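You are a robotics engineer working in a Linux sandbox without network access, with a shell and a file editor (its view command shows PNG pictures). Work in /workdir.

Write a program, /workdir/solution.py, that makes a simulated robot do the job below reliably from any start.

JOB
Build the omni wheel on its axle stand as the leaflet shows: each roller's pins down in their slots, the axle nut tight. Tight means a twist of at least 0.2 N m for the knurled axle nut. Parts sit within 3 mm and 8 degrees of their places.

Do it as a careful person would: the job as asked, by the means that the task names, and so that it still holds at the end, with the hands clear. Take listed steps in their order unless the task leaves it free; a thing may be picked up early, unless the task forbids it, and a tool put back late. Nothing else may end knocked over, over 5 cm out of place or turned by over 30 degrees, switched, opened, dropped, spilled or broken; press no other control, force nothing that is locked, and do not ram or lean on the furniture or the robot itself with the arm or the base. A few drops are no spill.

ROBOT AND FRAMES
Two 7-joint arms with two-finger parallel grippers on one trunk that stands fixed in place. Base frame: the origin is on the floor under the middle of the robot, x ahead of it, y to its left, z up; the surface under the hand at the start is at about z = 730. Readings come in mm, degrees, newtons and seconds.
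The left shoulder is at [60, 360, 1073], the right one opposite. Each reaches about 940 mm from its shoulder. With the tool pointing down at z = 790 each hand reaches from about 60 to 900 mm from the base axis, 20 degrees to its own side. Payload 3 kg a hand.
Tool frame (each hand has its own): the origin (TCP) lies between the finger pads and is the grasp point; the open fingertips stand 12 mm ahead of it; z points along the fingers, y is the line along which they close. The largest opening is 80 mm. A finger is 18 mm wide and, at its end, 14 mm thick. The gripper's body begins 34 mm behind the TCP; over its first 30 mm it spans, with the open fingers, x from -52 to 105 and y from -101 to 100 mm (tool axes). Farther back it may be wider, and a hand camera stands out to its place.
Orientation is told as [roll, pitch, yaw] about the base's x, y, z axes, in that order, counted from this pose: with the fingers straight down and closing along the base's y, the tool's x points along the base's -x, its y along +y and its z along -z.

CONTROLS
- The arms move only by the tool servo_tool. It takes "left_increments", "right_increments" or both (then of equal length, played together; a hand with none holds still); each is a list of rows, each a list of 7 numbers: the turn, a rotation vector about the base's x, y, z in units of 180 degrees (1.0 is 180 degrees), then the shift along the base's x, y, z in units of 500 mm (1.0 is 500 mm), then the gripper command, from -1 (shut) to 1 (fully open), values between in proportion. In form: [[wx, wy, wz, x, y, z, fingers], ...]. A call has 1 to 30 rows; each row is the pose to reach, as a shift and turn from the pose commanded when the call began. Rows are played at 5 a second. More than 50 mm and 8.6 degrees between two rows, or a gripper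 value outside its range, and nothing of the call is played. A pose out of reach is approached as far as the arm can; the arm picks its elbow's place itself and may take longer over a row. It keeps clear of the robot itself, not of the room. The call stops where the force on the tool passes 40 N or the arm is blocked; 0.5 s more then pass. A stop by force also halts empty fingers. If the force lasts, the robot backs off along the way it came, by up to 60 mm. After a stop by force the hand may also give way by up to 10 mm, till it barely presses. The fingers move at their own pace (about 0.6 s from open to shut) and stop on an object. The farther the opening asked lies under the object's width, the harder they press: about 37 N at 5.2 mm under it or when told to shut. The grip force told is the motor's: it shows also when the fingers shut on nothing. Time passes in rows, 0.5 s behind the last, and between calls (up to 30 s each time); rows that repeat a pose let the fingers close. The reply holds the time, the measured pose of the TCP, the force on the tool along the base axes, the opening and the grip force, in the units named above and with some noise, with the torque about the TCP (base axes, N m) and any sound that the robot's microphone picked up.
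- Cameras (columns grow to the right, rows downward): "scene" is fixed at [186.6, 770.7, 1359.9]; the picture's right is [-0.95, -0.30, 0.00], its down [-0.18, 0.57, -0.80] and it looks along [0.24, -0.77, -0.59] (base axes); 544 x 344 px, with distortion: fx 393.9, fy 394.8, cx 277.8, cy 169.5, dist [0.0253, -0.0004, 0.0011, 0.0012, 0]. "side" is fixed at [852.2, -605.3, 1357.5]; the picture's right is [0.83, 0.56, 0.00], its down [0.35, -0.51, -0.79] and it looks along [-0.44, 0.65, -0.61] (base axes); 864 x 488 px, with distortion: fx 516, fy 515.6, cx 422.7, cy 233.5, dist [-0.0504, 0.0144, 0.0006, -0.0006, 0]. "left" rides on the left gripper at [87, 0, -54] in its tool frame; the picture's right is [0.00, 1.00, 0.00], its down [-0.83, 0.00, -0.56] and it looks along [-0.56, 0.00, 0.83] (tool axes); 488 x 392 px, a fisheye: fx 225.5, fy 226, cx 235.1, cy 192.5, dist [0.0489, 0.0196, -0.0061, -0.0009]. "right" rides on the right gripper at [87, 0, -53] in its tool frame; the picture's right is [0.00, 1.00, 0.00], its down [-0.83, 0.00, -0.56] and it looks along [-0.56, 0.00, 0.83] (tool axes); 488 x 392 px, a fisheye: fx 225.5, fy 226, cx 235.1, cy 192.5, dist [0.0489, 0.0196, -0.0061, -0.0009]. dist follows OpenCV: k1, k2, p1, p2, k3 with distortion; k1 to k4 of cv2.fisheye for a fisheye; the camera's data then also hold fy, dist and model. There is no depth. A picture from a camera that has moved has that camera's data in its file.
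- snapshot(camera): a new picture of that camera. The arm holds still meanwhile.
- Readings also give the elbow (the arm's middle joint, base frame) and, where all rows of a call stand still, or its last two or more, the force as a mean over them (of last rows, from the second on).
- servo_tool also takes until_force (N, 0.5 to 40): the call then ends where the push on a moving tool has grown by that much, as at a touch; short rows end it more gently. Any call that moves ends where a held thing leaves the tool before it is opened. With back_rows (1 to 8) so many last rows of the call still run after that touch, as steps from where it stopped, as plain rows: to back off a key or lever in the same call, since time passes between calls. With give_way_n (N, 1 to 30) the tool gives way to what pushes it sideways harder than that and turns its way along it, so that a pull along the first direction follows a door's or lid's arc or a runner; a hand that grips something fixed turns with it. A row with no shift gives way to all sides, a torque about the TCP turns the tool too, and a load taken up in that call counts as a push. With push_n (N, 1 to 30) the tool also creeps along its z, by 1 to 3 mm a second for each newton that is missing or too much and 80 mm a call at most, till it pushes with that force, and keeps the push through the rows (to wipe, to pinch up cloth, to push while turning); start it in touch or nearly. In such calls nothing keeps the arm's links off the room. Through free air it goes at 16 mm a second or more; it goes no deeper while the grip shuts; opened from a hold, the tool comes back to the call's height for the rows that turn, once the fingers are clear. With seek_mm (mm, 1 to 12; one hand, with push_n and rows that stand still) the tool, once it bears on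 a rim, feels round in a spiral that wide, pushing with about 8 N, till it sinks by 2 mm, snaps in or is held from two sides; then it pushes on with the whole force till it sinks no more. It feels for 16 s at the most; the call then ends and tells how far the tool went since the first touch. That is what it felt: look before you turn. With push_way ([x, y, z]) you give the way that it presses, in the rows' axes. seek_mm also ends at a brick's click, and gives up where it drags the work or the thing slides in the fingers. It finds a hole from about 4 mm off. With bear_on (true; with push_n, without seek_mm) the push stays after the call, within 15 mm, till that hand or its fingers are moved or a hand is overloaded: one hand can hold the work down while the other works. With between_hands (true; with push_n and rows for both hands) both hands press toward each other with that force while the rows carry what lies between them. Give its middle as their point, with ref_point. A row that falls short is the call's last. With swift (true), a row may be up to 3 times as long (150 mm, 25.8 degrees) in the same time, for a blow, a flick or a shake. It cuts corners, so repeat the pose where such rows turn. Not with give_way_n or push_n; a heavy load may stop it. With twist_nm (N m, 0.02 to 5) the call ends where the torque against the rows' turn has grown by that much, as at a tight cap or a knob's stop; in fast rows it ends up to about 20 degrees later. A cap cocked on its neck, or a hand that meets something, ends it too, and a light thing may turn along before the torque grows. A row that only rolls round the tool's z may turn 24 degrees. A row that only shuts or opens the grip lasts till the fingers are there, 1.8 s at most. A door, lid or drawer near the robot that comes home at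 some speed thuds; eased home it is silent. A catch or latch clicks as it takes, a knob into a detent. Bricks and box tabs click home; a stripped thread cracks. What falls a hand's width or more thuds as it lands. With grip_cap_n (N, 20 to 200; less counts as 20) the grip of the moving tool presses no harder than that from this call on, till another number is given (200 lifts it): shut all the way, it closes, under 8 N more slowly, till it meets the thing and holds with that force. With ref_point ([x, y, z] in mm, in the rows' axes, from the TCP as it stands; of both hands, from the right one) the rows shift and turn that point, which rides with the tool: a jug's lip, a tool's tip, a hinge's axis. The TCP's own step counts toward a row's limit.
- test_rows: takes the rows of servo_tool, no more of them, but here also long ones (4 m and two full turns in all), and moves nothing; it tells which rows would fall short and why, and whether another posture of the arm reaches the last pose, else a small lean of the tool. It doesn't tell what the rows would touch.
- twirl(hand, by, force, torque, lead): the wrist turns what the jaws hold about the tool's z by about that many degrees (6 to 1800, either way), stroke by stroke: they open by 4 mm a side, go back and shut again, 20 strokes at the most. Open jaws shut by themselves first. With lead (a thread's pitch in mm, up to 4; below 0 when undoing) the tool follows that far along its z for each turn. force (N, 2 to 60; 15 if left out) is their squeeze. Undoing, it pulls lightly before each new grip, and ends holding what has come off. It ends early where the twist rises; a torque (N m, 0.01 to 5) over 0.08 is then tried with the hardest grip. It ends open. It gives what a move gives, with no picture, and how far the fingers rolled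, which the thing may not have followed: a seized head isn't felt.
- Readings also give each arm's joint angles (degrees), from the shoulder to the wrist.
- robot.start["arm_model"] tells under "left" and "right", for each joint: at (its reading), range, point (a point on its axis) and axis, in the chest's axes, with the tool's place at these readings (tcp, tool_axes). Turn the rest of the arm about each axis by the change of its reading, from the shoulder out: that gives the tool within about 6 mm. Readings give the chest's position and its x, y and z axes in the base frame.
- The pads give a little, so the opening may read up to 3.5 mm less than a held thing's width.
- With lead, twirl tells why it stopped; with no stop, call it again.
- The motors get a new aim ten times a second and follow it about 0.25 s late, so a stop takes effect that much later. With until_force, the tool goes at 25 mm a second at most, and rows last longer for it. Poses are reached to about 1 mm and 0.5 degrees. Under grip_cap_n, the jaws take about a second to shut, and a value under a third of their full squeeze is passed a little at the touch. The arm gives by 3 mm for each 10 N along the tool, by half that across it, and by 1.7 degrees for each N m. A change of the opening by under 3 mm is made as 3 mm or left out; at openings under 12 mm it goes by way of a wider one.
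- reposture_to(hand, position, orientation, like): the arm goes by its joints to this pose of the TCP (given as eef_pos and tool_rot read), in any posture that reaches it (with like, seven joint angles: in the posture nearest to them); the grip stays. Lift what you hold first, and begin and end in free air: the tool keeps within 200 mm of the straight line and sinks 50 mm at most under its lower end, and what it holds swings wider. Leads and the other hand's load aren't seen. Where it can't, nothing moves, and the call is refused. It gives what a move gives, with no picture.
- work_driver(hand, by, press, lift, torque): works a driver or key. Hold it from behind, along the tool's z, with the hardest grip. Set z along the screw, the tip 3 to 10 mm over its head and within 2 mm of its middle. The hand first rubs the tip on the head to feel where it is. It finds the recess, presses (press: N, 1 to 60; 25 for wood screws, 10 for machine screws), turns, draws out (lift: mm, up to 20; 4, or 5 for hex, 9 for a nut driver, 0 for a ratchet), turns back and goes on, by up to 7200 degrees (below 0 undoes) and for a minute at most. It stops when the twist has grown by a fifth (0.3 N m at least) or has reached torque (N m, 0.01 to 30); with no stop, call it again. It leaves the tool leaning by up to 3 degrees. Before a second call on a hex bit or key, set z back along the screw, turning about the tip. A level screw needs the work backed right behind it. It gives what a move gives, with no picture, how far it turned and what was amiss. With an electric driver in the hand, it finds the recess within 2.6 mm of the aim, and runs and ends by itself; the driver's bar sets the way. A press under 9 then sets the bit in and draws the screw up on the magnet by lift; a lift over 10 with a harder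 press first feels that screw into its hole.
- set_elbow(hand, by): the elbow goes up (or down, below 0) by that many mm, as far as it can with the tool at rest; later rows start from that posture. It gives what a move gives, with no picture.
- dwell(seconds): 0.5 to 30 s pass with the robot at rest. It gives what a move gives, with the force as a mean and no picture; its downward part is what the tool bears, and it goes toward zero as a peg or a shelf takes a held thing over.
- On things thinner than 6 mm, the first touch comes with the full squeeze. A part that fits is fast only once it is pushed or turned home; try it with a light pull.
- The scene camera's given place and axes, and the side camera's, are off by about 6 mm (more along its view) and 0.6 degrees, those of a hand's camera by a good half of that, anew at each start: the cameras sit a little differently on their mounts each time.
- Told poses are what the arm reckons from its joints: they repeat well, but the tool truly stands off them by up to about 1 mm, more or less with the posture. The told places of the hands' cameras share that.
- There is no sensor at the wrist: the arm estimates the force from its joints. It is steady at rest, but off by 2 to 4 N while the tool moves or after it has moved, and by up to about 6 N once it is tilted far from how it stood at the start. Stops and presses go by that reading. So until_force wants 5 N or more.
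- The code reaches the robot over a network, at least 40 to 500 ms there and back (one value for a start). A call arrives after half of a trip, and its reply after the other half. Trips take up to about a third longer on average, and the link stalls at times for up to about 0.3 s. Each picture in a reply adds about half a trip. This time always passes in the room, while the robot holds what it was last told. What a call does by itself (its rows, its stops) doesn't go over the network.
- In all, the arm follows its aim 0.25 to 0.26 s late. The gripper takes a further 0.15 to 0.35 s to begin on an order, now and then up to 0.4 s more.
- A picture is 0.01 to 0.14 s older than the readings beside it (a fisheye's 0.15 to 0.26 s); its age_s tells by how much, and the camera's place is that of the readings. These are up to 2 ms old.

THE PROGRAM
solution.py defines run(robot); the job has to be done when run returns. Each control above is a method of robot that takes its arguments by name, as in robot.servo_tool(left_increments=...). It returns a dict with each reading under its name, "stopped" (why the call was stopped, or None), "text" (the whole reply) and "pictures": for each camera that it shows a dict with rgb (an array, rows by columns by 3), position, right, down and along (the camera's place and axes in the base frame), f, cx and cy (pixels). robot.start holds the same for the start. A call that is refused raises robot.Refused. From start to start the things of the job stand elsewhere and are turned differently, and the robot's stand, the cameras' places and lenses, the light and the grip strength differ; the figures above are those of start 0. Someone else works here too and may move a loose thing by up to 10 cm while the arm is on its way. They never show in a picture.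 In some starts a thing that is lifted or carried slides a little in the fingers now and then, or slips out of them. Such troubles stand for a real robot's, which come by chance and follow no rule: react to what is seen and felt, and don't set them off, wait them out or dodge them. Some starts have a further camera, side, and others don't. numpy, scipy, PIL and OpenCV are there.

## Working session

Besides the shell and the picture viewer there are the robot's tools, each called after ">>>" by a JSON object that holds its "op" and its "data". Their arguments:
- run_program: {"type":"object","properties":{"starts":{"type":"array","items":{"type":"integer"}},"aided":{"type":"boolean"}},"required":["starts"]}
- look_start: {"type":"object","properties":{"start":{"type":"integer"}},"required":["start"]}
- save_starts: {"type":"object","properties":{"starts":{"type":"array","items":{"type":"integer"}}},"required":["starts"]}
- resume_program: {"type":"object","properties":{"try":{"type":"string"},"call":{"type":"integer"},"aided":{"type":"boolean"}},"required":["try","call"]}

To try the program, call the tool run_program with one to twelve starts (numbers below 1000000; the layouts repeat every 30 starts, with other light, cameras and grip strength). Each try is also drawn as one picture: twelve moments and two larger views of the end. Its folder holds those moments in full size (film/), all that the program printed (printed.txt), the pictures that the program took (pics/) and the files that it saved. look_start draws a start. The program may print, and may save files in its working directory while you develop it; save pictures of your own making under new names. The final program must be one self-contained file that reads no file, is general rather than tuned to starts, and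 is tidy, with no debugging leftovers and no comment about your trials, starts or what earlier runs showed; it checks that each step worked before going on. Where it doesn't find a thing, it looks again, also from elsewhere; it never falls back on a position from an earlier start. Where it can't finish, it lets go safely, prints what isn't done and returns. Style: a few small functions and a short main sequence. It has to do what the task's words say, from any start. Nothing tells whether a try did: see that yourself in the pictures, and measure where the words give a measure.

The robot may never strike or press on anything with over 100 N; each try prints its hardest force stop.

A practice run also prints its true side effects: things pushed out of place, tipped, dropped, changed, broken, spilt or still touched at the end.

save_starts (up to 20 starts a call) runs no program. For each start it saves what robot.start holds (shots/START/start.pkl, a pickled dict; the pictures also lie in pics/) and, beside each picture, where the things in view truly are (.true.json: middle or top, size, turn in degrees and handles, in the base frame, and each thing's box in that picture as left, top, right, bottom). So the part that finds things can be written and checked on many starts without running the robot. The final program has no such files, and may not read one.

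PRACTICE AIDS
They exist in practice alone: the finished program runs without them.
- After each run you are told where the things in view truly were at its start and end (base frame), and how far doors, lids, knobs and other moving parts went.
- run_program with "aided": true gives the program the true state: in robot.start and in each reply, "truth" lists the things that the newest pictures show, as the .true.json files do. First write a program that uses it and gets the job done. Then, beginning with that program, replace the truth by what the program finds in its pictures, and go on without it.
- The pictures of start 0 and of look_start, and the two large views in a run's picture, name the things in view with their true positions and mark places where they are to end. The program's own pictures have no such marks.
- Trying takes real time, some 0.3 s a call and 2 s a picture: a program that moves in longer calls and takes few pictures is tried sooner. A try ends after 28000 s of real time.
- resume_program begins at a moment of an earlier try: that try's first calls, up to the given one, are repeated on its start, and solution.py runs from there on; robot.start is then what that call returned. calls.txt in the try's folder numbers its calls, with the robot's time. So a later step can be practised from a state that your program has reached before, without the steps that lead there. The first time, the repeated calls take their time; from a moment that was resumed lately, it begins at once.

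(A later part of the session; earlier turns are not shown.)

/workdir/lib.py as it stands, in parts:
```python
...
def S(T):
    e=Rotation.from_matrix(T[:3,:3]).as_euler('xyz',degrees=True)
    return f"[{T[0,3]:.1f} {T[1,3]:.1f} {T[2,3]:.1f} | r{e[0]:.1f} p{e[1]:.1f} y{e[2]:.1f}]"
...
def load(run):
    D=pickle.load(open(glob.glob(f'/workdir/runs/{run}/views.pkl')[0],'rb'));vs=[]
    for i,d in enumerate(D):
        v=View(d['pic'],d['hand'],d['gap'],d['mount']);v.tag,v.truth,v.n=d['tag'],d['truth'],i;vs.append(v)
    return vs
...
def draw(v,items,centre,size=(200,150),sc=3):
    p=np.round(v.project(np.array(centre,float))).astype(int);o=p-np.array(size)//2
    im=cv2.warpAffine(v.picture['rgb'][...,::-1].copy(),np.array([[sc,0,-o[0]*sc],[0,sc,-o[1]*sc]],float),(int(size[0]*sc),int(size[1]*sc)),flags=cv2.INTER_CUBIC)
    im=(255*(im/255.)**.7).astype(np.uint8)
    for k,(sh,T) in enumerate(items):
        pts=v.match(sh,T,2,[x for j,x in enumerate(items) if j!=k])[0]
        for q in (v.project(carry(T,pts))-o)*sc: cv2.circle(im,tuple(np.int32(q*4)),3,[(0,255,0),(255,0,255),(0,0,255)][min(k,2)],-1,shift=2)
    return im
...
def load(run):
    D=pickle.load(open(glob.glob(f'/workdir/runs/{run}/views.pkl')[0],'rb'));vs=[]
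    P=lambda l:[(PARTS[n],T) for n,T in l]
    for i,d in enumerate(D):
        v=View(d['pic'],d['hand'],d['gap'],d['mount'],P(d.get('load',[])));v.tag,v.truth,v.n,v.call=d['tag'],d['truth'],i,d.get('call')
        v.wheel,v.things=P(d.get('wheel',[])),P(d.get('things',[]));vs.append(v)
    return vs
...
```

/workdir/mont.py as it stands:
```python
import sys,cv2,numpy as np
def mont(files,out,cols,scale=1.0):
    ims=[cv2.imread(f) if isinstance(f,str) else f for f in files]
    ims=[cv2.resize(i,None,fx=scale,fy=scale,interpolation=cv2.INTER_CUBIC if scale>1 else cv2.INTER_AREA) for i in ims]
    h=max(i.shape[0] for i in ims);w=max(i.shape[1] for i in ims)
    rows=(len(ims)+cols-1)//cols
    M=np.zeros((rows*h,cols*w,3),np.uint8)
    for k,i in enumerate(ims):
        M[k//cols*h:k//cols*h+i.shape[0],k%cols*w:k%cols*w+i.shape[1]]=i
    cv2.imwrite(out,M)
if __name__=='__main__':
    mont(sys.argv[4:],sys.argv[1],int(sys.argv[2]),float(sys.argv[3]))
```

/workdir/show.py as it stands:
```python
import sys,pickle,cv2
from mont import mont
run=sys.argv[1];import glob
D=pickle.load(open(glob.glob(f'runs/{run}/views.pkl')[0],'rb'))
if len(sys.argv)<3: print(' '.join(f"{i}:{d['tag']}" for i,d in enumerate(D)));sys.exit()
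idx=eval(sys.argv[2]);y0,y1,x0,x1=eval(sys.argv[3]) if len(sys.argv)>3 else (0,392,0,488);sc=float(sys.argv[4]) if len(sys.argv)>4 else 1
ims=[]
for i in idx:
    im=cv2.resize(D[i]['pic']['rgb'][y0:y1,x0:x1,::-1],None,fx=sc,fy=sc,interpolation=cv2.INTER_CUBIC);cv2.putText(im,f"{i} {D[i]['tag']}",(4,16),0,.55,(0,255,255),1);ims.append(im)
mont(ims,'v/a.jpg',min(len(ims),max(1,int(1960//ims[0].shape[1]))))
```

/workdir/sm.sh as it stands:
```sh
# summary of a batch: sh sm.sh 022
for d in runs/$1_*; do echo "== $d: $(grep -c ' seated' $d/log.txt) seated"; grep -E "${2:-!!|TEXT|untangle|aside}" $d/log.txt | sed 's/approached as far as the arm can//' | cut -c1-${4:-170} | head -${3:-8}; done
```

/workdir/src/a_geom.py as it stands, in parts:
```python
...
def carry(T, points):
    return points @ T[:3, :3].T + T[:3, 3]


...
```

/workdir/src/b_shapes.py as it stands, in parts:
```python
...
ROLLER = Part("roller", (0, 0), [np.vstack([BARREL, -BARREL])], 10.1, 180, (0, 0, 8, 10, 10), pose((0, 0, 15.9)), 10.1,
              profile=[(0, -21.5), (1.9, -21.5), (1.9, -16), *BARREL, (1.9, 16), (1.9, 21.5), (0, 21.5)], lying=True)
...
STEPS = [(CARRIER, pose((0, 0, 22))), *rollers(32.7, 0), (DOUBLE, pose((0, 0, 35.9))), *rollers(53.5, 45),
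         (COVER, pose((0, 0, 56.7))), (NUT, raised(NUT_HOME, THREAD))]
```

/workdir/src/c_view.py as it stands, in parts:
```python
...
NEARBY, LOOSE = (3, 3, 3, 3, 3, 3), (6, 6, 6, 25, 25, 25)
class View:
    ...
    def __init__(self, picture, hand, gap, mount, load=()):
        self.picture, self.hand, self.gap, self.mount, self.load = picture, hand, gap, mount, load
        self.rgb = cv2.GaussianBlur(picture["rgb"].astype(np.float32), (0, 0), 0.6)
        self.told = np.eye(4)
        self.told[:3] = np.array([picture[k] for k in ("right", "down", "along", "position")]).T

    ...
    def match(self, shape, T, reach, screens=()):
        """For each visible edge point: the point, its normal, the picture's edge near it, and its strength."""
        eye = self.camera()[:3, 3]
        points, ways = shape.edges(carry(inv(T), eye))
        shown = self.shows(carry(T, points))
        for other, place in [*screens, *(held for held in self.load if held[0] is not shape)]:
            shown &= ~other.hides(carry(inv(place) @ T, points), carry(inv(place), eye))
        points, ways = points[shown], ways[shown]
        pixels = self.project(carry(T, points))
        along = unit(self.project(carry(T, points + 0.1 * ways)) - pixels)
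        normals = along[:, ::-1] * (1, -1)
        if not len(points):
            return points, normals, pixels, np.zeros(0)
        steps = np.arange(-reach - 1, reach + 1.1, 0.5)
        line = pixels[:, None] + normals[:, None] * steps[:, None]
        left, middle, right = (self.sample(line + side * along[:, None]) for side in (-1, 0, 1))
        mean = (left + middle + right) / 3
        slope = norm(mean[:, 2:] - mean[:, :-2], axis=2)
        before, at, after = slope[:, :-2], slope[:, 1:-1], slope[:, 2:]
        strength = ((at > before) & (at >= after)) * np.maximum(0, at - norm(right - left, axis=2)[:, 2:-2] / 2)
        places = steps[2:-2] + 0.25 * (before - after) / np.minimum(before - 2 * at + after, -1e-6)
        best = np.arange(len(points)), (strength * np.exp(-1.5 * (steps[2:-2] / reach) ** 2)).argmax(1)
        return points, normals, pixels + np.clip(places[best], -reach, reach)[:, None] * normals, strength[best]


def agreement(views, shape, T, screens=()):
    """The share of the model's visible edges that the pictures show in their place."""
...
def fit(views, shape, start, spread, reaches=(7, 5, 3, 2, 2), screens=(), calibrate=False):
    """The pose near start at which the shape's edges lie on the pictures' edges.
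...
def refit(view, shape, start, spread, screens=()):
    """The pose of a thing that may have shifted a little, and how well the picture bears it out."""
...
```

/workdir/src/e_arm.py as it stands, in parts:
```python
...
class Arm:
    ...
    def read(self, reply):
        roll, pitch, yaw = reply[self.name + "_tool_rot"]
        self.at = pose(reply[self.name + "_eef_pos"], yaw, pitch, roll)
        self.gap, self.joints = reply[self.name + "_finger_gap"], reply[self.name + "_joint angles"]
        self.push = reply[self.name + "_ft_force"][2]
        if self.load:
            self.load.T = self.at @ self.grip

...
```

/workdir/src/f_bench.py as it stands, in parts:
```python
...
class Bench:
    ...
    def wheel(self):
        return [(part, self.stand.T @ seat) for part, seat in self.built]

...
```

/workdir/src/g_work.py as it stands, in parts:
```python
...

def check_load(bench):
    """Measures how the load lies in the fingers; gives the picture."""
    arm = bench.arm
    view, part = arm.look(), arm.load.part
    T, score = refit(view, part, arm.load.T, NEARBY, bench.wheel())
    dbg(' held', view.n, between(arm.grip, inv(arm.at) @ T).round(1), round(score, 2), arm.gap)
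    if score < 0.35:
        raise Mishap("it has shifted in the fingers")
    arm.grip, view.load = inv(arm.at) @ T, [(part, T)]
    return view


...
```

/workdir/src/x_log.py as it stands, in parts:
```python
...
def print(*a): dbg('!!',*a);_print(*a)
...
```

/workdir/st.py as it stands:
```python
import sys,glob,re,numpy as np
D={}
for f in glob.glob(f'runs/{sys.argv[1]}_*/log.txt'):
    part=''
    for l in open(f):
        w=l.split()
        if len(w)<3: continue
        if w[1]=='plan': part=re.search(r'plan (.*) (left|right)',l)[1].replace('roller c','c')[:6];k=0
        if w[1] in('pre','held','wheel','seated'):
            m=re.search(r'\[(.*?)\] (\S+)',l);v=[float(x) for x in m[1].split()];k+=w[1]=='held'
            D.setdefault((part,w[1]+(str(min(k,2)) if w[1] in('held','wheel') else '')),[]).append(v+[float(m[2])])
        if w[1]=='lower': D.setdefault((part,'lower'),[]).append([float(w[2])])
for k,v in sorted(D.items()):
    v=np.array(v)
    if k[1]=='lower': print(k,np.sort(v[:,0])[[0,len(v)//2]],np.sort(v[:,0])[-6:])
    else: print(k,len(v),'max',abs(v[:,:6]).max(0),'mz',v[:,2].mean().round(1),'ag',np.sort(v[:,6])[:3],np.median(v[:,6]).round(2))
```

```bash
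cd /workdir; cat > nut.py <<'E'
import sys,glob,re
for f in sorted(glob.glob(f'runs/{sys.argv[1]}*/log.txt')):
    o=[];last=''
    for l in open(f):
        w=l.split()
        if len(w)>3 and w[1] in('stroke','final'): last=f"{w[1][0]}{'!' if w[2]=='True' else ''}{w[3]}"+(f"/F{w[7][:-1]}/T{w[9]}" if w[1]=='final' else '');gf=w[11]
        if len(w)>3 and w[1]=='nut':
            y=[float(x) for x in re.findall(r' y(\S+)',l)];p=re.findall(r'true \[(\S+), (\S+),',l)
            o.append(f"{last} h{w[3]}"+(f" rel{(y[0]-y[1])%360:.0f} st{y[1]:.0f}" if len(y)==2 else ''))
    if o: print(f.split('/')[1],'gf',gf,' | '.join(o[int(sys.argv[2]) if len(sys.argv)>2 else 0:]))
E
python3 nut.py 025; echo; sh sm.sh 025 '!!|TEXT|untangle|aside' 14 200 | grep -v 'no room'
```

```text
025_start0 gf 37.0  h7.5 rel273 st15 | s270 h6.75 rel3 st15 | s270 h5.5 rel92 st15 | s270 h4.75 rel187 st10 | s270 h3.75 rel278 st8 | s270 h3.0 rel8 st8 | s270 h2.0 rel99 st6 | s270 h1.25 rel191 st3 | f60/F11.2/T0.05 h1.25 rel131 st3 | f59/F11.6/T0.03 h1.0 rel71 st3 | f60/F7.5/T-0.03 h0.75 rel11 st3 | f60/F9.2/T0.01 h0.25 rel311 st3 | f60/F13.8/T0.12 h0.25 rel252 st2 | f!21/F2.3/T-0.08 h0.25 rel245 st-12 | f!26/F-1.1/T-0.02 h0.5 rel245 st-22
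025_start11 gf 24.2  h8.25 rel307 st-94 | s270 h7.5 rel41 st-94 | s270 h6.5 rel132 st-94 | s270 h5.5 rel223 st-95 | s270 h4.25 rel313 st-95 | s270 h3.5 rel44 st-96 | s270 h2.75 rel134 st-96 | s270 h1.5 rel225 st-96 | s173 h1.0 rel52 st-96 | f60/F8.3/T0.05 h0.75 rel351 st-96 | f59/F9.6/T0.13 h0.75 rel292 st-97 | f!39/F0.0/T-0.14 h0.5 rel286 st-102 | f!8/F0.3/T0.11 h0.75 rel284 st-102
025_start15 gf 35.3  h7.5 rel314 st88 | s270 h6.5 rel46 st87 | s270 h5.75 rel144 st80 | s270 h4.5 rel240 st79 | s270 h3.5 rel333 st78 | s270 h2.75 rel65 st76 | s270 h1.75 rel161 st70 | s245 h1.0 rel280 st66 | f60/F9.4/T0.02 h1.0 rel223 st66 | f60/F9.1/T-0.13 h0.5 rel163 st67 | f60/F9.2/T0.09 h0.5 rel103 st67 | f60/F9.9/T0.11 h0.25 rel44 st67 | f60/F8.0/T0.12 h0.0 rel344 st67 | f!53/F1.8/T-0.06 h-0.25 rel294 st66 | f60/F8.0/T0.39 h-0.5 rel288 st37
025_start6 gf 22.0  h7.5 rel154 st121 | s271 h7.0 rel243 st120 | s270 h6.25 rel336 st116 | s270 h4.75 rel67 st115 | s270 h4.0 rel157 st115 | s270 h3.25 rel247 st115 | s270 h2.25 rel337 st115 | s270 h1.25 rel67 st115 | f60/F8.0/T-0.24 h1.0 rel7 st115 | f60/F7.2/T0.03 h1.0 rel307 st115 | f60/F7.1/T-0.13 h0.75 rel247 st115 | f60/F8.9/T-0.28 h0.5 rel188 st114 | f60/F3.3/T0.0 h0.25 rel134 st114 | f59/F4.6/T0.06 h0.25 rel131 st113 | f60/F4.1/T0.09 h0.25 rel130 st113 | f!33/F-4.4/T-0.01 h0.5 rel130 st112 | f60/F3.9/T0.01 h0.25 rel130 st111 | f60/F2.8/T-0.09 h0.5 rel129 st111 | f60/F4.6/T-0.13 h0.25 rel129 st111 | f60/F5.5/T-0.25 h0.25 rel129 st110

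== runs/025_start0: 12 seated
443 aside [511.4 -250.7 758.9 | r0.0 p48.0 y0.0] -10.2
604   TEXT stopped in row 4 (right hand): the torque grew by the amount asked; the commanded pose is now the measured one [360.1 27.4 832.0 | r0.0 p0.1 y-148.7] 24.8
614   TEXT stopped in row 4 (right hand): the torque grew by the amount asked; the commanded pose is now the measured one [358.8 28.1 831.0 | r0.1 p0.0 y-153.7] 24.5
623 !! The wheel is built and its nut is tight.
== runs/025_start11: 12 seated
123 aside [423.0 59.7 758.8 | r0.0 p0.0 y90.0] -17.5
173 aside [423.0 59.7 758.8 | r0.0 p0.0 y90.0] -17.5
493   TEXT right hand out of reach, : row 12 (row 12: the arm would meet the other arm; short by 34.0 mm and 1.0 degrees) [287.2 242.0 867.8 | r0.0 p-24.1 y-0.5] 38.1
493 !! mounting the axle nut: the hand can't get there
507   TEXT right hand out of reach, : row 19 (row 19: the arm would meet the other arm; short by 2.0 mm and 6.0 degrees) [296.2 245.6 868.0 | r0.3 p27.7 y113.1] 38.1
507 !! mounting the axle nut: the hand can't get there
512 untangle [-162.3, 26.8, 130.3, 137.9, -23.1, 62.2, -17.4]
528   TEXT right hand out of reach, : row 12 (row 12: the arm would meet the other arm; short by 34.0 mm and 1.0 degrees) [287.4 241.6 868.1 | r0.2 p-23.9 y-0.3] 38.1
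528 !! mounting the axle nut: the hand can't get there
542   TEXT right hand out of reach, : row 19 (row 19: the arm would meet the other arm; short by 2.0 mm and 6.0 degrees) [295.4 246.6 867.4 | r-0.2 p27.6 y112.7] 38.1
542 !! mounting the axle nut: the hand can't get there
547 untangle [-163.0, 26.4, 130.9, 137.8, -22.3, 62.2, -18.4]
564   TEXT right hand out of reach, : row 4 (row 4: the arm would meet the other arm; short by 2.0 mm and 9.0 degrees) [287.6 243.1 867.9 | r0.5 p23.6 y169.4] 38.1
564 !! mounting the axle nut: the hand can't get there
== runs/025_start15: 12 seated
316 !! mounting the roller: it doesn't go into its seat
316 aside [603.0 -53.4 772.4 | r0.0 p-0.4 y15.0] -12.3
347   TEXT stopped in row 6 (right hand): the held thing left the tool; the commanded pose is now the measured one [603.9 -53.7 867.1 | r0.1 p-0.1 y17.1] 0.0
347 !! mounting the roller: it slipped out of the fingers
516 !! mounting the roller: it isn't where it was
587   TEXT stopped in row 2 (right hand): the force on the tool passed its limit at 40 N (the readings are from after the stop); the commanded pose is now the measured one [745.7 -300.8 827.3 | r-0.2 
587 !! mounting the roller: stopped in row 2 (right hand): the force on the tool passed its limit at 40 N (the readings are from after the stop); the commanded pose is now the measured one
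587 aside [663.6 -35.5 768.0 | r0.0 p0.8 y15.0] -10.5
722 aside [541.6 -91.3 759.2 | r0.0 p41.6 y150.0] -9.9
885   TEXT stopped in row 8 (right hand): the torque grew by the amount asked; the commanded pose is now the measured one [718.3 -282.5 831.7 | r-0.2 p0.1 y133.8] 24.6
904 !! The wheel is built and its nut is tight.
== runs/025_start18: 11 seated
216 !! mounting the double carrier: the fingers don't go down round it
237 !! mounting the double carrier: the fingers don't go down round it
358   TEXT stopped in row 3 (left hand): the held thing left the tool; the commanded pose is now the measured one [498.5 -119.7 826.1 | r0.2 p-0.1 y-90.7] 0.0
358 !! mounting the roller: it slipped out of the fingers
539   TEXT heard: thud stopped in row 7 (left hand): the held thing left the tool; the commanded pose is now the measured one [444.6 285.0 868.5 | r-0.4 p-0.1 y0.3] 0.0
539 !! mounting the cover: it slipped out of the fingers
== runs/025_start6: 12 seated
421 !! mounting the axle nut: it isn't where it was
617   TEXT stopped in row 5 (left hand): the torque grew by the amount asked; the commanded pose is now the measured one [437.7 5.2 830.3 | r0.2 p0.2 y13.7] 25.0
662 !! The wheel is built and its nut is tight.
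== runs/025_start7: 5 seated
199 !! mounting the roller: it doesn't sit in its seat
311 !! Stopped: mounting the roller keeps failing. Not mounted: roller, double carrier, roller, roller, roller, roller, cover, axle nut.
```

```bash
cd /workdir; grep -v ' step ' runs/025_start7/log.txt | sed -n '/^18[0-9] /,/^24[0-9] /p' | cut -c1-170; echo; sed -n '/^19[0-9] locate/,/^26[0-9] /p' runs/025_start18/log.txt | cut -c1-150; grep 'locate axle nut' runs/025_start18/log.txt | head -3
```

```text
181  gap 30.7 [-0.2  0.4  0.2  0.3  0.1 -0. ]
184  held 39 [-0.5  0.3  0.3 -0.5 -0.1  0.5] 0.9 30.7
184  wheel [ 0.3 -0.2 -0.1  0.2  0.1  0.5] 0.63
186  held 40 [-0.5 -0.2  0.4 -0.1  0.1 -0. ] 0.69 30.7
186  wheel [-0.2 -0.   0.2  0.1 -0.  -0.1] 0.66
196  lower 0.6 F[-0.1, 1.1, 0.4] Tz 0.09 gf 39.9 t 268.1
199  wheel [-0.2  0.2 -0.2 -0.   0.   1.4] 0.65
199  seated 41 [-0.3 -2.9 -0.   0.  -0.   4. ] 0.51 true [524.0, 39.0, 774.0] y-39.0 t11 [ 38  33   2 112  -2  35 -67]
199 !! mounting the roller: it doesn't sit in its seat
205 locate roller carrier 42 [493.5 63.3 763.8 | r-0.1 p-0.1 y51.7] 0.7 true [493.0, 64.0, 771.0] y142.0 t0
211 locate roller 45 [524.2 38.5 775.3 | r-7.0 p0.0 y139.7] 0.5 true [524.0, 39.0, 774.0] y-39.0 t11
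211 !! mounting the roller: there is no room to take it
217 locate roller carrier 48 [493.4 63.3 764.1 | r-0.0 p0.0 y51.7] 0.69 true [493.0, 64.0, 771.0] y142.0 t0
223 locate roller 51 [524.6 38.6 775.4 | r-8.5 p0.0 y141.3] 0.53 true [524.0, 39.0, 774.0] y-39.0 t11
223 !! mounting the roller: there is no room to take it
229 locate roller carrier 54 [493.5 63.2 763.9 | r-0.2 p0.0 y51.7] 0.68 true [493.0, 64.0, 771.0] y142.0 t0
235 locate roller 57 [524.2 38.5 775.4 | r-7.0 p-0.0 y142.1] 0.56 true [524.0, 39.0, 774.0] y-39.0 t11
235 !! mounting the roller: there is no room to take it
241 locate roller carrier 60 [493.6 63.3 763.9 | r-0.1 p0.0 y51.7] 0.7 true [493.0, 64.0, 771.0] y142.0 t0

595 locate axle nut 108 [404.8 143.0 739.6 | r-22.9 p22.3 y104.1] 0.92 true [405.0, 142.0, 741.0] y126.0 t32
608 locate axle nut 114 [404.8 142.8 740.3 | r13.6 p30.0 y178.6] 0.9 true [405.0, 142.0, 741.0] y126.0 t32
621 locate axle nut 120 [404.9 142.6 740.0 | r-9.4 p31.6 y135.9] 0.89 true [405.0, 142.0, 741.0] y126.0 t32
```

```bash
cd /workdir; awk '($1>=262 && $1<=316) || ($1>=505 && $1<=530) || ($1>=570 && $1<=587)' runs/025_start15/log.txt | grep -v 'step -\?0\.[0-9] ' | cut -c1-200
```

```text
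268    step 2.8 5.0 0.0
268  lower 2.8 F[-2.8, 2.6, 8.6] Tz -0.02 gf 34.6 t 380.2
270  held 52 [-0.2  0.2 -0.1  0.3 -0.2 -0.2] 0.87 30.8
270  wheel [ 0.4  0.3  0.6 -0.   0.1  0.6] 0.71
280    step 3.0 5.0 0.0
280  lower 3.0 F[-2.2, -0.3, 9.1] Tz 0.04 gf 34.7 t 392.0
282  held 53 [-0.1 -0.2  0.3 -0.4 -0.1  0.2] 0.78 30.8
282  wheel [-0.3  0.   0.6 -0.   0.1  0.2] 0.73
291    step 1.1 3.5 2.9
292    step 2.7 8.8 0.0
292  lower 2.7 F[-2.5, 0.3, 9.4] Tz 0.14 gf 34.8 t 403.7
294  held 54 [-0.1  0.5  0.3  0.2  0.3  0.3] 0.79 30.8
294  wheel [ 0.   0.1  0.8 -0.   0.1  0.6] 0.8
304    step 2.9 4.1 0.0
304  lower 2.9 F[0.0, -2.4, 5.7] Tz 0.01 gf 35.3 t 415.5
306  held 55 [ 0.3 -0.3 -0.1 -0.1  0.2 -0.1] 0.85 30.8
306  wheel [-0.1 -0.   0.6 -0.   0.2  0.1] 0.73
316    step 3.0 7.7 0.0
316  lower 3.0 F[-2.3, -0.3, 9.6] Tz 0.0 gf 35.2 t 427.2
316 !! mounting the roller: it doesn't go into its seat
316 aside [603.0 -53.4 772.4 | r0.0 p-0.4 y15.0] -12.3
511  lower 0.1 F[0.9, 0.2, 1.3] Tz -0.05 gf 34.9 t 676.4
514  wheel [-0.5  0.3 -0.1 -0.1  0.1  0.6] 0.65
514  seated 86 [-0.5 -0.3  0.   0.  -0.  -0.4] 0.65 true [739.0, -299.0, 795.0] y-45.0 t11 [ -9  42  16  94 -15  46 -91]
514 plan roller right [497.7 -160.0 768.9 | r0.0 p0.0 y88.6] 0 9.0
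516  pre 87 [-0.8  1.5  0.  -0.  -0.   0.7] 0.2
516 !! mounting the roller: it isn't where it was
522 locate double carrier 88 [713.3 -272.6 778.2 | r-0.1 p-0.0 y-1.1] 0.74 true [712.0, -271.0, 788.0] y89.0 t0
529 locate roller 91 [489.2 -204.6 742.6 | r-1.3 p0.0 y166.7] 0.18 true [493.0, -327.0, 753.0] y-91.0 t11
571  held 104 [-0.1  0.2  0.4  0.7  0.  -0.7] 0.57 30.8
571  wheel [-1.  -0.2  0.   0.3 -0.6 -0.7] 0.56
577    step 4.4 4.9 11.6
578    step 7.0 8.6 8.7
578  lower 15.7 F[4.1, 1.0, 34.7] Tz 0.13 gf 35.1 t 780.6
580  held 105 [ 0.6 -0.1  0.   0.1 -0.2 -0.3] 0.55 30.8
580  wheel [-0.6 -0.4  0.5  0.1 -0.8 -0.8] 0.52
586    step 4.3 1.2 11.6
587   TEXT stopped in row 2 (right hand): the force on the tool passed its limit at 40 N (the readings are from after the stop); the commanded pose is now the measured one [745.7 -300.8 827.3 | r-0.2 
587 !! mounting the roller: stopped in row 2 (right hand): the force on the tool passed its limit at 40 N (the readings are from after the stop); the commanded pose is now the measured one
587 aside [663.6 -35.5 768.0 | r0.0 p0.8 y15.0] -10.5
```

```bash
cd /workdir; awk '($1>=225 && $1<=262) || ($1>=529 && $1<=571)|| ($1>=587 && $1<=660)' runs/025_start15/log.txt | grep -v 'step -\?0\.[0-9] ' | cut -c1-150; echo; awk '($1>=200 && $1<=275)' runs/025_start18/log.txt | grep -v 'step -\?0\.[0-9] ' | cut -c1-150; python3 show.py 025_start15 '[53,87,104,105]' '(60,392,60,428)' 1.3
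```

```text
244  lower 0.5 F[0.2, 0.4, 3.8] Tz 0.08 gf 34.8 t 348.4
247  seated 48 [ 0.1 -0.3  0.   0.  -0.1 -0.1] 0.76 true [712.0, -271.0, 788.0] y88.0 t0 [ -8  39  17 101 -15  42 -56]
247 plan roller right [494.7 -286.0 768.9 | r0.0 p0.0 y88.6] 0 9.0
249  pre 49 [ 0.1 -0.2  0.  -0.  -0.  -0.5] 0.65
255  gap 30.8 [-0.2 -0.8 -0.3 -0.1  0.2 -0.1]
259  held 50 [ 4.4  0.1 -3.9 -0.6 -0.   0.2] 0.97 30.8
259  wheel [-0.3 -0.   0.9  0.1 -0.   0.1] 0.75
261  held 51 [ 0.2 -0.2 -0.2  0.3  0.2  0.1] 0.78 30.8
261  wheel [-0.1 -0.5  0.6 -0.1  0.1 -0.3] 0.72
529 locate roller 91 [489.2 -204.6 742.6 | r-1.3 p0.0 y166.7] 0.18 true [493.0, -327.0, 753.0] y-91.0 t11
531    elbow [ -7 -19 -28 139 -10  59 -28] [ 0.   0.6  0.3  0.2 -0.  -0.1]
547 locate roller 98 [494.3 -328.0 753.1 | r0.2 p0.0 y89.1] 0.64 true [493.0, -327.0, 753.0] y-91.0 t11
547 plan roller right [494.3 -328.0 768.0 | r0.0 p0.0 y89.1] 0 20.8
550  pre 101 [-0.3  1.3  0.   0.   0.  -2. ] 0.41
557  gap 31.1 [-0.3  0.   0.5 -0.  -0.1 -0. ]
560  held 102 [-0.3 -0.3  0.2 -0.7 -0.1  2.1] 0.91 30.8
560  wheel [-0.5 -0.5  0.6  0.1  0.  -0.1] 0.68
562  held 103 [-0.2 -0.1 -0.1 -0.3 -0.5  0.3] 0.56 30.8
562  wheel [ 0.2 -0.6  0.6 -0.2 -0.5  0. ] 0.62
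568    step 4.5 0.2 11.6
569    step 7.0 7.6 8.7
569  lower 15.7 F[1.2, 0.3, 27.1] Tz 0.1 gf 34.2 t 772.0
571  held 104 [-0.1  0.2  0.4  0.7  0.  -0.7] 0.57 30.8
571  wheel [-1.  -0.2  0.   0.3 -0.6 -0.7] 0.56
587   TEXT stopped in row 2 (right hand): the force on the tool passed its limit at 40 N (the readings are from after the stop); the commanded pose is
587 !! mounting the roller: stopped in row 2 (right hand): the force on the tool passed its limit at 40 N (the readings are from after the stop); the 
587 aside [663.6 -35.5 768.0 | r0.0 p0.8 y15.0] -10.5
590    elbow [ 44  49 -18  92  20  43   2] [-0.7 -0.1 -2.5  0.1 -0.2 -0.1]
591    step -2.0 2.1 10.5
592    step -2.8 -0.2 7.0
593    step -1.4 3.3 3.5
594    step 2.0 8.5 0.0
602 locate double carrier 106 [713.0 -271.9 778.6 | r0.0 p0.2 y87.0] 0.67 true [711.0, -270.0, 788.0] y87.0 t0
609 locate roller 109 [663.0 -35.9 751.8 | r-0.4 p0.0 y15.3] 0.56 true [661.0, -34.0, 752.0] y-164.0 t11
609 plan roller right [663.0 -35.9 768.0 | r0.0 p0.0 y15.3] 0 90.9
611  pre 112 [-0.5 -0.2 -0.   0.   0.   1.9] 0.56
620  gap 30.8 [-0.1 -0.1 -0.1  0.  -0.1 -0.2]
623  held 113 [ 2.5 -1.2 -1.6 -0.2 -0.1 -0.8] 0.97 30.8
623  wheel [ 0.4  0.2  0.6  0.1 -0.1 -0.2] 0.69
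625  held 114 [-0.2  0.1  0.1 -0.  -0.1 -0.3] 0.77 30.8
625  wheel [-0.1  0.2  0.4 -0.  -0.   0. ] 0.74
630    step 1.0 2.3 2.9
631    step 3.3 4.6 0.0
631  lower 3.3 F[1.9, -0.1, 8.3] Tz 0.04 gf 35.1 t 854.2
633  held 115 [-0.2 -0.1 -0.2  0.1 -0.   0.1] 0.85 30.8
633  wheel [-0.5 -0.5  0.3 -0.  -0.   0.7] 0.75
642    step 1.4 2.7 2.9
643    step 3.2 6.4 0.0
643  lower 3.2 F[0.4, 2.2, 8.4] Tz 0.09 gf 35.1 t 866.0
645  held 116 [ 0.1  0.2  0.  -0.1 -0.1  0.1] 0.75 30.8
645  wheel [-0.   0.2  0.2 -0.1 -0.   0.9] 0.76
649    step 1.1 5.4 8.7
651    step 1.3 3.8 2.9
652    step 3.2 5.4 0.0
652  lower 3.2 F[-0.1, 1.6, 5.9] Tz -0.01 gf 34.9 t 874.9
654  held 117 [ 0.5 -0.2  0.   0.1 -0.  -0.1] 0.81 30.8
654  wheel [ 0.1 -0.1  0.5 -0.1 -0.  -1.2] 0.72

200  lower -0.4 F[-1.9, -0.8, 1.5] Tz -0.35 gf 22.0 t 271.4
203  wheel [-0.1  0.3 -0.2 -0.   0.   0.4] 0.73
203  seated 41 [ 0.2  0.5 -0.   0.   0.  -0.6] 0.63 true [595.0, 72.0, 774.0] y-150.0 t12 [ 15  32  13 115 -12  34 -84]
209 locate double carrier 42 [693.4 109.1 741.2 | r-0.3 p0.3 y74.9] 0.67 true [694.0, 109.0, 752.0] y-105.0 t0
209 plan double carrier left [693.4 109.1 764.8 | r0.0 p0.0 y-60.1] 0 34.0
211  pre 45 [-0.5  0.4 -0.4 -0.2  0.2 -0.1] 0.77
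216    step 3.7 8.5 7.0
216 !! mounting the double carrier: the fingers don't go down round it
222 locate roller carrier 46 [559.5 52.6 763.7 | r0.2 p0.3 y120.0] 0.71 true [560.0, 52.0, 771.0] y120.0 t0
228 locate double carrier 49 [693.7 109.4 741.8 | r-0.2 p0.2 y74.9] 0.72 true [694.0, 109.0, 752.0] y-105.0 t0
228 plan double carrier left [693.7 109.4 764.8 | r0.0 p0.0 y29.9] 0 30.8
230  pre 52 [-0.7  0.1 -0.2 -0.2  0.  -0. ] 0.79
237    step 3.3 6.4 7.0
237 !! mounting the double carrier: the fingers don't go down round it
244 locate roller carrier 53 [559.5 51.9 762.8 | r-0.1 p1.0 y120.1] 0.64 true [560.0, 52.0, 771.0] y120.0 t0
250 locate double carrier 56 [693.2 109.2 741.4 | r-0.1 p0.5 y75.0] 0.7 true [694.0, 109.0, 752.0] y-104.0 t0
250 plan double carrier left [693.2 109.2 764.8 | r0.0 p0.0 y-150.0] 0 84.4
253  pre 59 [ 0.1  1.   0.  -0.   0.   0.3] 0.81
263  gap 30.8 [-0.2 -1.1  0.3  0.1  0.1 -0.1]
267  held 60 [-2.1  0.2 -0.  -0.   0.1 -0.2] 0.78 30.8
267  wheel [-0.7  0.3  0.1 -0.1  0.   0.1] 0.55
269  held 61 [ 0.  -0.2 -0.2 -0.   0.1 -0. ] 0.79 30.8
269  wheel [ 0.   0.2  0.  -0.2 -0.   0. ] 0.63
```

View /workdir/v/a.jpg

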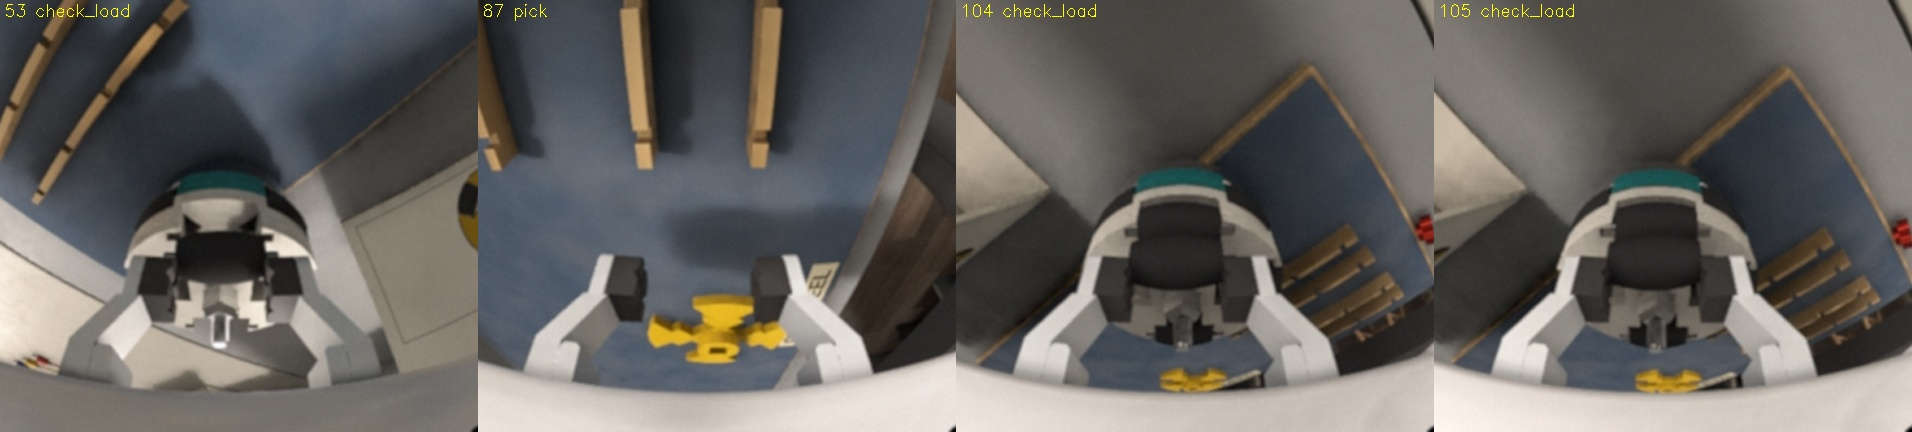

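```bash
cd /workdir; python3 st.py 025 | grep -E "held|seated"; cat > t12.py <<'E'
from lib import *
ims=[]
vs=load('025_start15')
for i in (50,51,113,102):
    v=vs[i];T0=v.load[0][1];T,s=refit(v,ROLLER,T0,NEARBY,v.wheel)
    print(i,S(inv(v.hand)@T0),S(inv(v.hand)@T),s,[(S(inv(v.hand)@P),round(agreement([v],ROLLER,P,v.wheel),2)) for P in [fit([v],ROLLER,v.hand@inv(ROLLER.grip),NEARBY,(3,2,2),v.wheel)]])
    ims.append(draw(v,[(ROLLER,T)],carry(v.hand,np.array([0,0,-16.])),(120,90),4))
vs=load('025_start7')
for i in (41,45,46,47):
    v=vs[i];T=v.wheel[0][1]@STEPS[4][1]
    ims.append(draw(v,[(ROLLER,T)]+v.wheel[:2],T[:3,3],(120,90),4))
mont(ims,'v/a.jpg',4)
E
python3 t12.py
```

```text
('axle n', 'held1') 4 max [1.1 0.8 0.9 0.2 0.8 0. ] mz 0.6 ag [0.86 0.88 0.88] 0.88
('axle n', 'held2') 4 max [0.6 0.2 0.6 0.2 0.3 0. ] mz 0.2 ag [0.86 0.88 0.89] 0.88
('axle n', 'seated') 4 max [1.  0.7 0.  0.  0.  0. ] mz 0.0 ag [0.9  0.92 0.93] 0.92
('carrie', 'held1') 6 max [1.5 0.6 0.6 0.4 0.5 0.3] mz -0.2 ag [0.72 0.79 0.83] 0.83
('carrie', 'held2') 6 max [0.5 0.4 0.3 0.2 0.1 0.1] mz 0.1 ag [0.74 0.76 0.81] 0.81
('carrie', 'seated') 6 max [0.4 0.6 0.5 0.4 0.2 0.4] mz 0.0 ag [0.78 0.79 0.81] 0.82
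('cover', 'held1') 5 max [0.8 1.3 6.3 0.7 0.6 0.3] mz -1.1 ag [0.81 0.86 0.87] 0.87
('cover', 'held2') 6 max [0.7 0.4 0.4 0.2 2.5 0.1] mz 0.1 ag [0.79 0.84 0.87] 0.88
('cover', 'seated') 5 max [0.6 0.7 0.4 0.2 0.1 0.5] mz 0.3 ag [0.78 0.86 0.87] 0.87
('double', 'held1') 5 max [2.1 1.2 0.6 0.6 0.2 0.5] mz -0.2 ag [0.74 0.78 0.79] 0.79
('double', 'held2') 5 max [0.3 0.3 0.6 0.  0.1 0.1] mz -0.0 ag [0.75 0.79 0.81] 0.81
('double', 'seated') 5 max [0.5 0.4 0.3 0.2 0.1 0.5] mz 0.2 ag [0.76 0.81 0.81] 0.81
('roller', 'held1') 46 max [4.4 1.4 3.9 2.4 0.4 2.1] mz -0.6 ag [0.72 0.83 0.87] 0.96
('roller', 'held2') 70 max [1.2 0.5 2.1 0.8 0.5 0.9] mz 0.0 ag [0.4  0.55 0.55] 0.8
('roller', 'seated') 44 max [1.2 2.9 0.  0.  0.  4. ] mz 0.0 ag [0.5  0.51 0.51] 0.68
50 [0.0 0.0 -15.9 | r0.0 p0.0 y0.0] [4.4 0.1 -19.8 | r-0.6 p0.0 y0.2] 0.9726027250289917 [('[4.4 0.1 -19.8 | r-0.6 p0.0 y0.2]', 0.97)]
51 [4.4 0.1 -19.8 | r-0.6 p0.0 y0.2] [4.6 -0.1 -20.0 | r-0.2 p0.2 y0.3] 0.7823386788368225 [('[4.3 -0.1 -19.7 | r-0.2 p0.2 y0.3]', 0.73)]
113 [-0.0 -0.0 -15.9 | r-0.0 p0.0 y-0.0] [2.5 -1.2 -17.5 | r-0.2 p-0.1 y-0.8] 0.9729729890823364 [('[2.5 -1.2 -17.5 | r-0.2 p-0.1 y-0.8]', 0.97)]
102 [0.0 0.0 -15.9 | r0.0 p0.0 y0.0] [-0.3 -0.3 -15.7 | r-0.7 p-0.1 y2.1] 0.9133095145225525 [('[-0.3 -0.3 -15.7 | r-0.7 p-0.1 y2.1]', 0.91)]
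```

View /workdir/v/a.jpg

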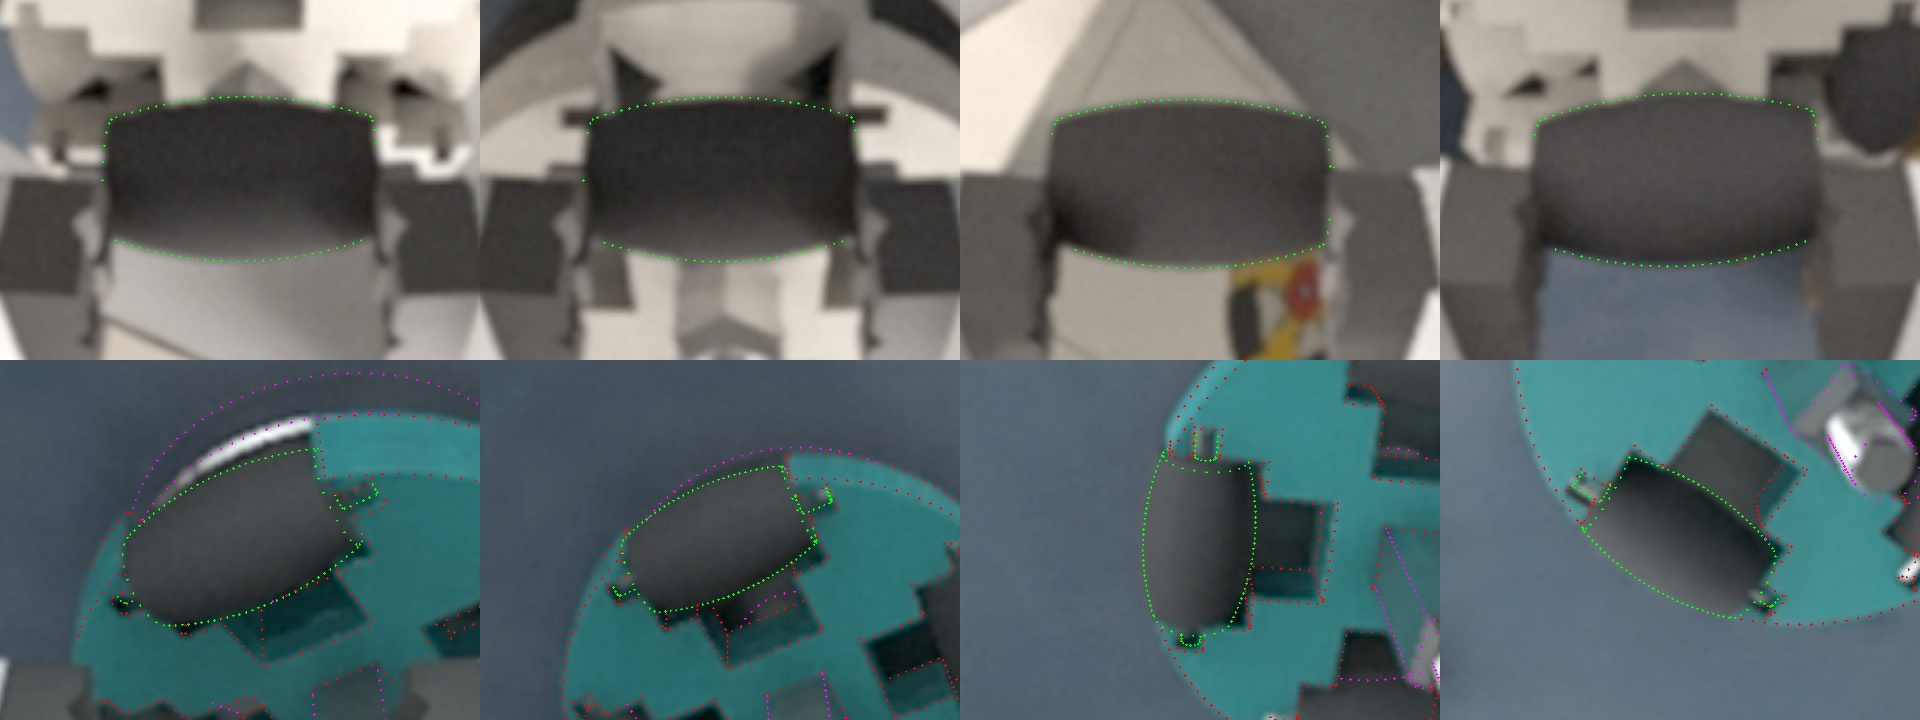

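```bash
cd /workdir; cat > t13.py <<'E'
from lib import *
import lib,inspect,textwrap
src=open('src/c_view.py').read()
src=src.replace("""        mean = (left + middle + right) / 3
""","""        light = (np.maximum([left, middle, right], 1) ** GAM).mean(0)
        mean = light / (GAM * ((light ** (1 / GAM)).mean(1, keepdims=True)+4) ** (GAM - 1))
""").replace("cv2.GaussianBlur(picture[\"rgb\"].astype(np.float32), (0, 0), 0.6)","cv2.GaussianBlur(picture[\"rgb\"].astype(np.float32)**GAM, (0, 0), 0.6)**(1/GAM)")
exec(src,lib.__dict__)
np.set_printoptions(precision=2,suppress=True,linewidth=150)
for g in (1,1.6,2.2,2.8):
    lib.GAM=g;A=[];print('gamma',g)
    for run in sorted(glob.glob('runs/025_*'))+['runs/024_start5']:
        R=[]
        for v in load(run[5:]):
            if v.tag=='check_load' and v.load[0][0] is ROLLER:
                T=lib.fit([v],ROLLER,v.hand@inv(ROLLER.grip),NEARBY,(3,2,2),v.wheel);R.append([*(inv(v.hand)@T)[:3,3]+(0,0,15.9),lib.agreement([v],ROLLER,T,v.wheel)])
        R=np.array(R);A+=list(R);print('  ',run,len(R),R.mean(0),R.std(0))
    A=np.array(A);print('  all',A.mean(0),A.std(0),abs(A).max(0))
E
python3 t13.py
```

```text
gamma 1
   runs/025_start0 17 [ 0.09 -0.27 -0.29  0.78] [0.6  0.61 0.58 0.24]
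   runs/025_start11 16 [0.24 0.25 0.   0.88] [0.84 0.6  0.38 0.12]
   runs/025_start15 35 [ 2.02 -0.45 -1.36  0.82] [1.55 0.49 1.28 0.15]
   runs/025_start18 24 [ 0.58 -0.13 -1.11  0.85] [0.56 0.49 0.82 0.11]
   runs/025_start6 16 [-0.06 -0.03  0.26  0.91] [0.59 0.4  0.64 0.1 ]
   runs/025_start7 8 [ 0.73  0.13 -0.8   0.81] [1.   0.46 1.46 0.16]
   runs/024_start5 16 [-0.19  0.45  0.31  0.89] [0.34 0.48 0.65 0.11]
  all [ 0.69 -0.09 -0.58  0.85] [1.29 0.59 1.14 0.15] [4.37 1.5  3.88 1.  ]
gamma 1.6
   runs/025_start0 17 [-0.38 -0.3  -0.09  0.8 ] [0.6  0.63 0.68 0.2 ]
   runs/025_start11 16 [-0.2   0.28  0.36  0.87] [0.81 0.59 0.32 0.13]
   runs/025_start15 35 [ 1.19 -0.46 -0.68  0.8 ] [1.34 0.49 1.18 0.14]
   runs/025_start18 24 [-0.3  -0.12 -0.37  0.81] [0.77 0.48 0.92 0.12]
   runs/025_start6 16 [-0.44 -0.05  0.57  0.9 ] [0.57 0.41 0.62 0.11]
   runs/025_start7 8 [ 0.3   0.09 -0.43  0.8 ] [0.8  0.47 1.35 0.16]
   runs/024_start5 16 [-0.55  0.45  0.62  0.87] [0.36 0.48 0.63 0.11]
  all [ 0.09 -0.1  -0.1   0.83] [1.13 0.6  1.02 0.15] [3.42 1.4  3.21 1.  ]
gamma 2.2
   runs/025_start0 17 [-0.75 -0.33  0.14  0.82] [0.65 0.61 0.79 0.18]
   runs/025_start11 16 [-0.54  0.3   0.64  0.85] [0.79 0.59 0.29 0.13]
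   runs/025_start15 35 [ 0.46 -0.43 -0.1   0.77] [1.3  0.48 1.18 0.14]
   runs/025_start18 24 [-0.94 -0.12  0.16  0.79] [0.87 0.5  0.99 0.13]
   runs/025_start6 16 [-0.74 -0.05  0.82  0.88] [0.6  0.41 0.64 0.12]
   runs/025_start7 8 [ 0.04  0.1  -0.2   0.79] [0.71 0.46 1.32 0.16]
   runs/024_start5 16 [-0.82  0.45  0.85  0.86] [0.41 0.49 0.63 0.12]
  all [-0.4  -0.09  0.29  0.82] [1.06 0.59 0.99 0.15] [3.67 1.42 2.82 1.  ]
gamma 2.8
   runs/025_start0 17 [-1.05 -0.35  0.38  0.79] [0.76 0.58 0.81 0.18]
   runs/025_start11 16 [-0.82  0.32  0.86  0.83] [0.79 0.58 0.29 0.14]
   runs/025_start15 35 [-0.12 -0.41  0.36  0.76] [1.32 0.47 1.18 0.14]
   runs/025_start18 24 [-1.45 -0.13  0.58  0.77] [0.89 0.49 0.99 0.13]
   runs/025_start6 16 [-0.97 -0.05  1.01  0.85] [0.68 0.43 0.66 0.14]
   runs/025_start7 8 [-0.25  0.09  0.04  0.77] [0.65 0.47 1.28 0.18]
   runs/024_start5 16 [-1.04  0.46  1.04  0.84] [0.46 0.5  0.63 0.13]
  all [-0.79 -0.08  0.6   0.8 ] [1.05 0.59 0.97 0.15] [3.85 1.49 2.74 1.  ]
```

```bash
cd /workdir; awk '($1>=654 && $1<=680)' runs/025_start15/log.txt | grep -v 'step -\?0\.[0-9] ' | cut -c1-150; sed -i '/^for g in/,$d' t13.py; cp t13.py gam.py; cat >> t13.py <<'E'
for g in (1,2.2):
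    lib.GAM=g;A=[];print('gamma',g)
    for run in sorted(glob.glob('runs/025_*'))+['runs/024_start5']:
        R=[];new=True
        for v in load(run[5:]):
            if v.tag=='check_load' and v.load[0][0] is ROLLER:
                T,s=lib.refit(v,ROLLER,v.load[0][1],NEARBY,v.wheel);p=(inv(v.hand)@T)[:3,3]+(0,0,15.9)
                if new: R.append([])
                R[-1].append((p[0],p[2]));new=False
            else: new=True
        print(run[9:],' '.join('/'.join(f'{z:.1f}' for x,z in r[:3]) for r in R));A+=[np.subtract(r[0],r[1]) for r in R]
    print(np.mean(A,0),np.std(A,0))
E
python3 t13.py
```

```text
654  held 117 [ 0.5 -0.2  0.   0.1 -0.  -0.1] 0.81 30.8
654  wheel [ 0.1 -0.1  0.5 -0.1 -0.  -1.2] 0.72
663  lower -0.1 F[-0.4, 1.0, 3.0] Tz -0.04 gf 35.4 t 885.7
666  wheel [-0.2  0.2  0.5  0.1  0.1  0.8] 0.71
666  seated 118 [ 0.3 -0.4 -0.  -0.  -0.   1.3] 0.64 true [741.0, -244.0, 795.0] y-136.0 t11 [ 20  42 -12  93  11  47 -72]
672 locate cover 119 [489.6 -42.3 742.3 | r-0.1 p0.1 y83.2] 0.81 true [488.0, -41.0, 750.0] y-96.0 t0
672 plan cover right [489.6 -42.3 762.3 | r0.0 p0.0 y38.2] 0 75.1
674  pre 122 [-0.2 -0.3  0.5 -0.3 -0.2 -0.2] 0.79
gamma 1
start0 0.6/0.7 -0.9/-3.0 -0.2/-0.0 -1.2/-0.4 -0.2/-0.2 -0.2/0.0 -0.4/-0.5 -1.7/-1.8/-2.5
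start11 -0.2/-0.4 -0.8/-0.2 -0.2/-0.0 0.6/0.9 -0.0/0.2 -0.1/0.3 0.3/-0.2 -0.1/-0.3
start15 -0.2/-0.3 -1.1/-0.6 -0.8/-1.0 -0.4/-0.6 -3.9/-4.1/-4.2 -1.5/-1.5/-1.5 -0.7/-0.7 -1.5/-1.5/-1.6 0.2/0.2/0.6 -1.6/-1.5/-1.6
start18 -1.2/-1.3 0.1/0.8 -1.1/-1.2 -3.0/-2.7 -1.7/-1.5/-1.3 -1.3/-1.3/-1.4 -1.4/-2.3 -0.7/-0.0/-0.1
start6 0.3/0.3 -1.5/-1.0 0.9/1.0 0.3/0.6 0.6/1.0 -0.1/-0.1 0.6/0.3 0.4/0.6
start7 -0.1/-0.5 -3.8/-3.2 -0.5/-0.1 0.3/0.7
start5 -1.0/-0.8 -0.3/-0.2 0.2/0.9 0.7/1.2 0.6/0.7 1.0/1.4 0.1/0.0 0.2/0.1
[ 0.09 -0.09] [0.37 0.44]
gamma 2.2
start0 0.5/0.7 0.2/-1.9 0.6/0.4 -0.2/0.6 0.6/0.6 0.6/1.0 0.4/0.4 -1.6/-1.1/-1.7
start11 0.5/0.4 0.1/0.3 0.6/0.4 1.2/1.1 0.8/1.0 0.5/0.9 0.8/0.5 0.6/0.2
start15 0.7/0.3 0.3/-0.5 0.3/-0.5 0.4/-0.3 -2.6/-2.5/-2.7 -0.3/0.1/0.1 0.6/0.4 -0.4/-0.3/-0.3 1.2/0.9/1.5 -0.4/-0.0/-0.3
start18 -0.2/-0.3 1.3/1.2 0.3/0.2 -1.8/-2.2 -0.5/0.0/0.1 -0.5/-0.4/-0.4 -0.7/-0.9 0.1/1.8/2.0
start6 0.8/0.8 -0.7/-0.6 1.5/1.2 1.2/0.7 1.3/1.7 0.6/0.6 0.9/1.0 1.1/1.4
start7 0.9/0.0 -2.8/-2.4 0.2/0.1 1.0/0.8
start5 -0.1/-0.3 0.3/0.2 0.7/0.9 1.4/1.8 1.3/1.4 1.5/1.9 0.6/0.6 0.6/0.7
[-0.13  0.02] [0.62 0.51]
```

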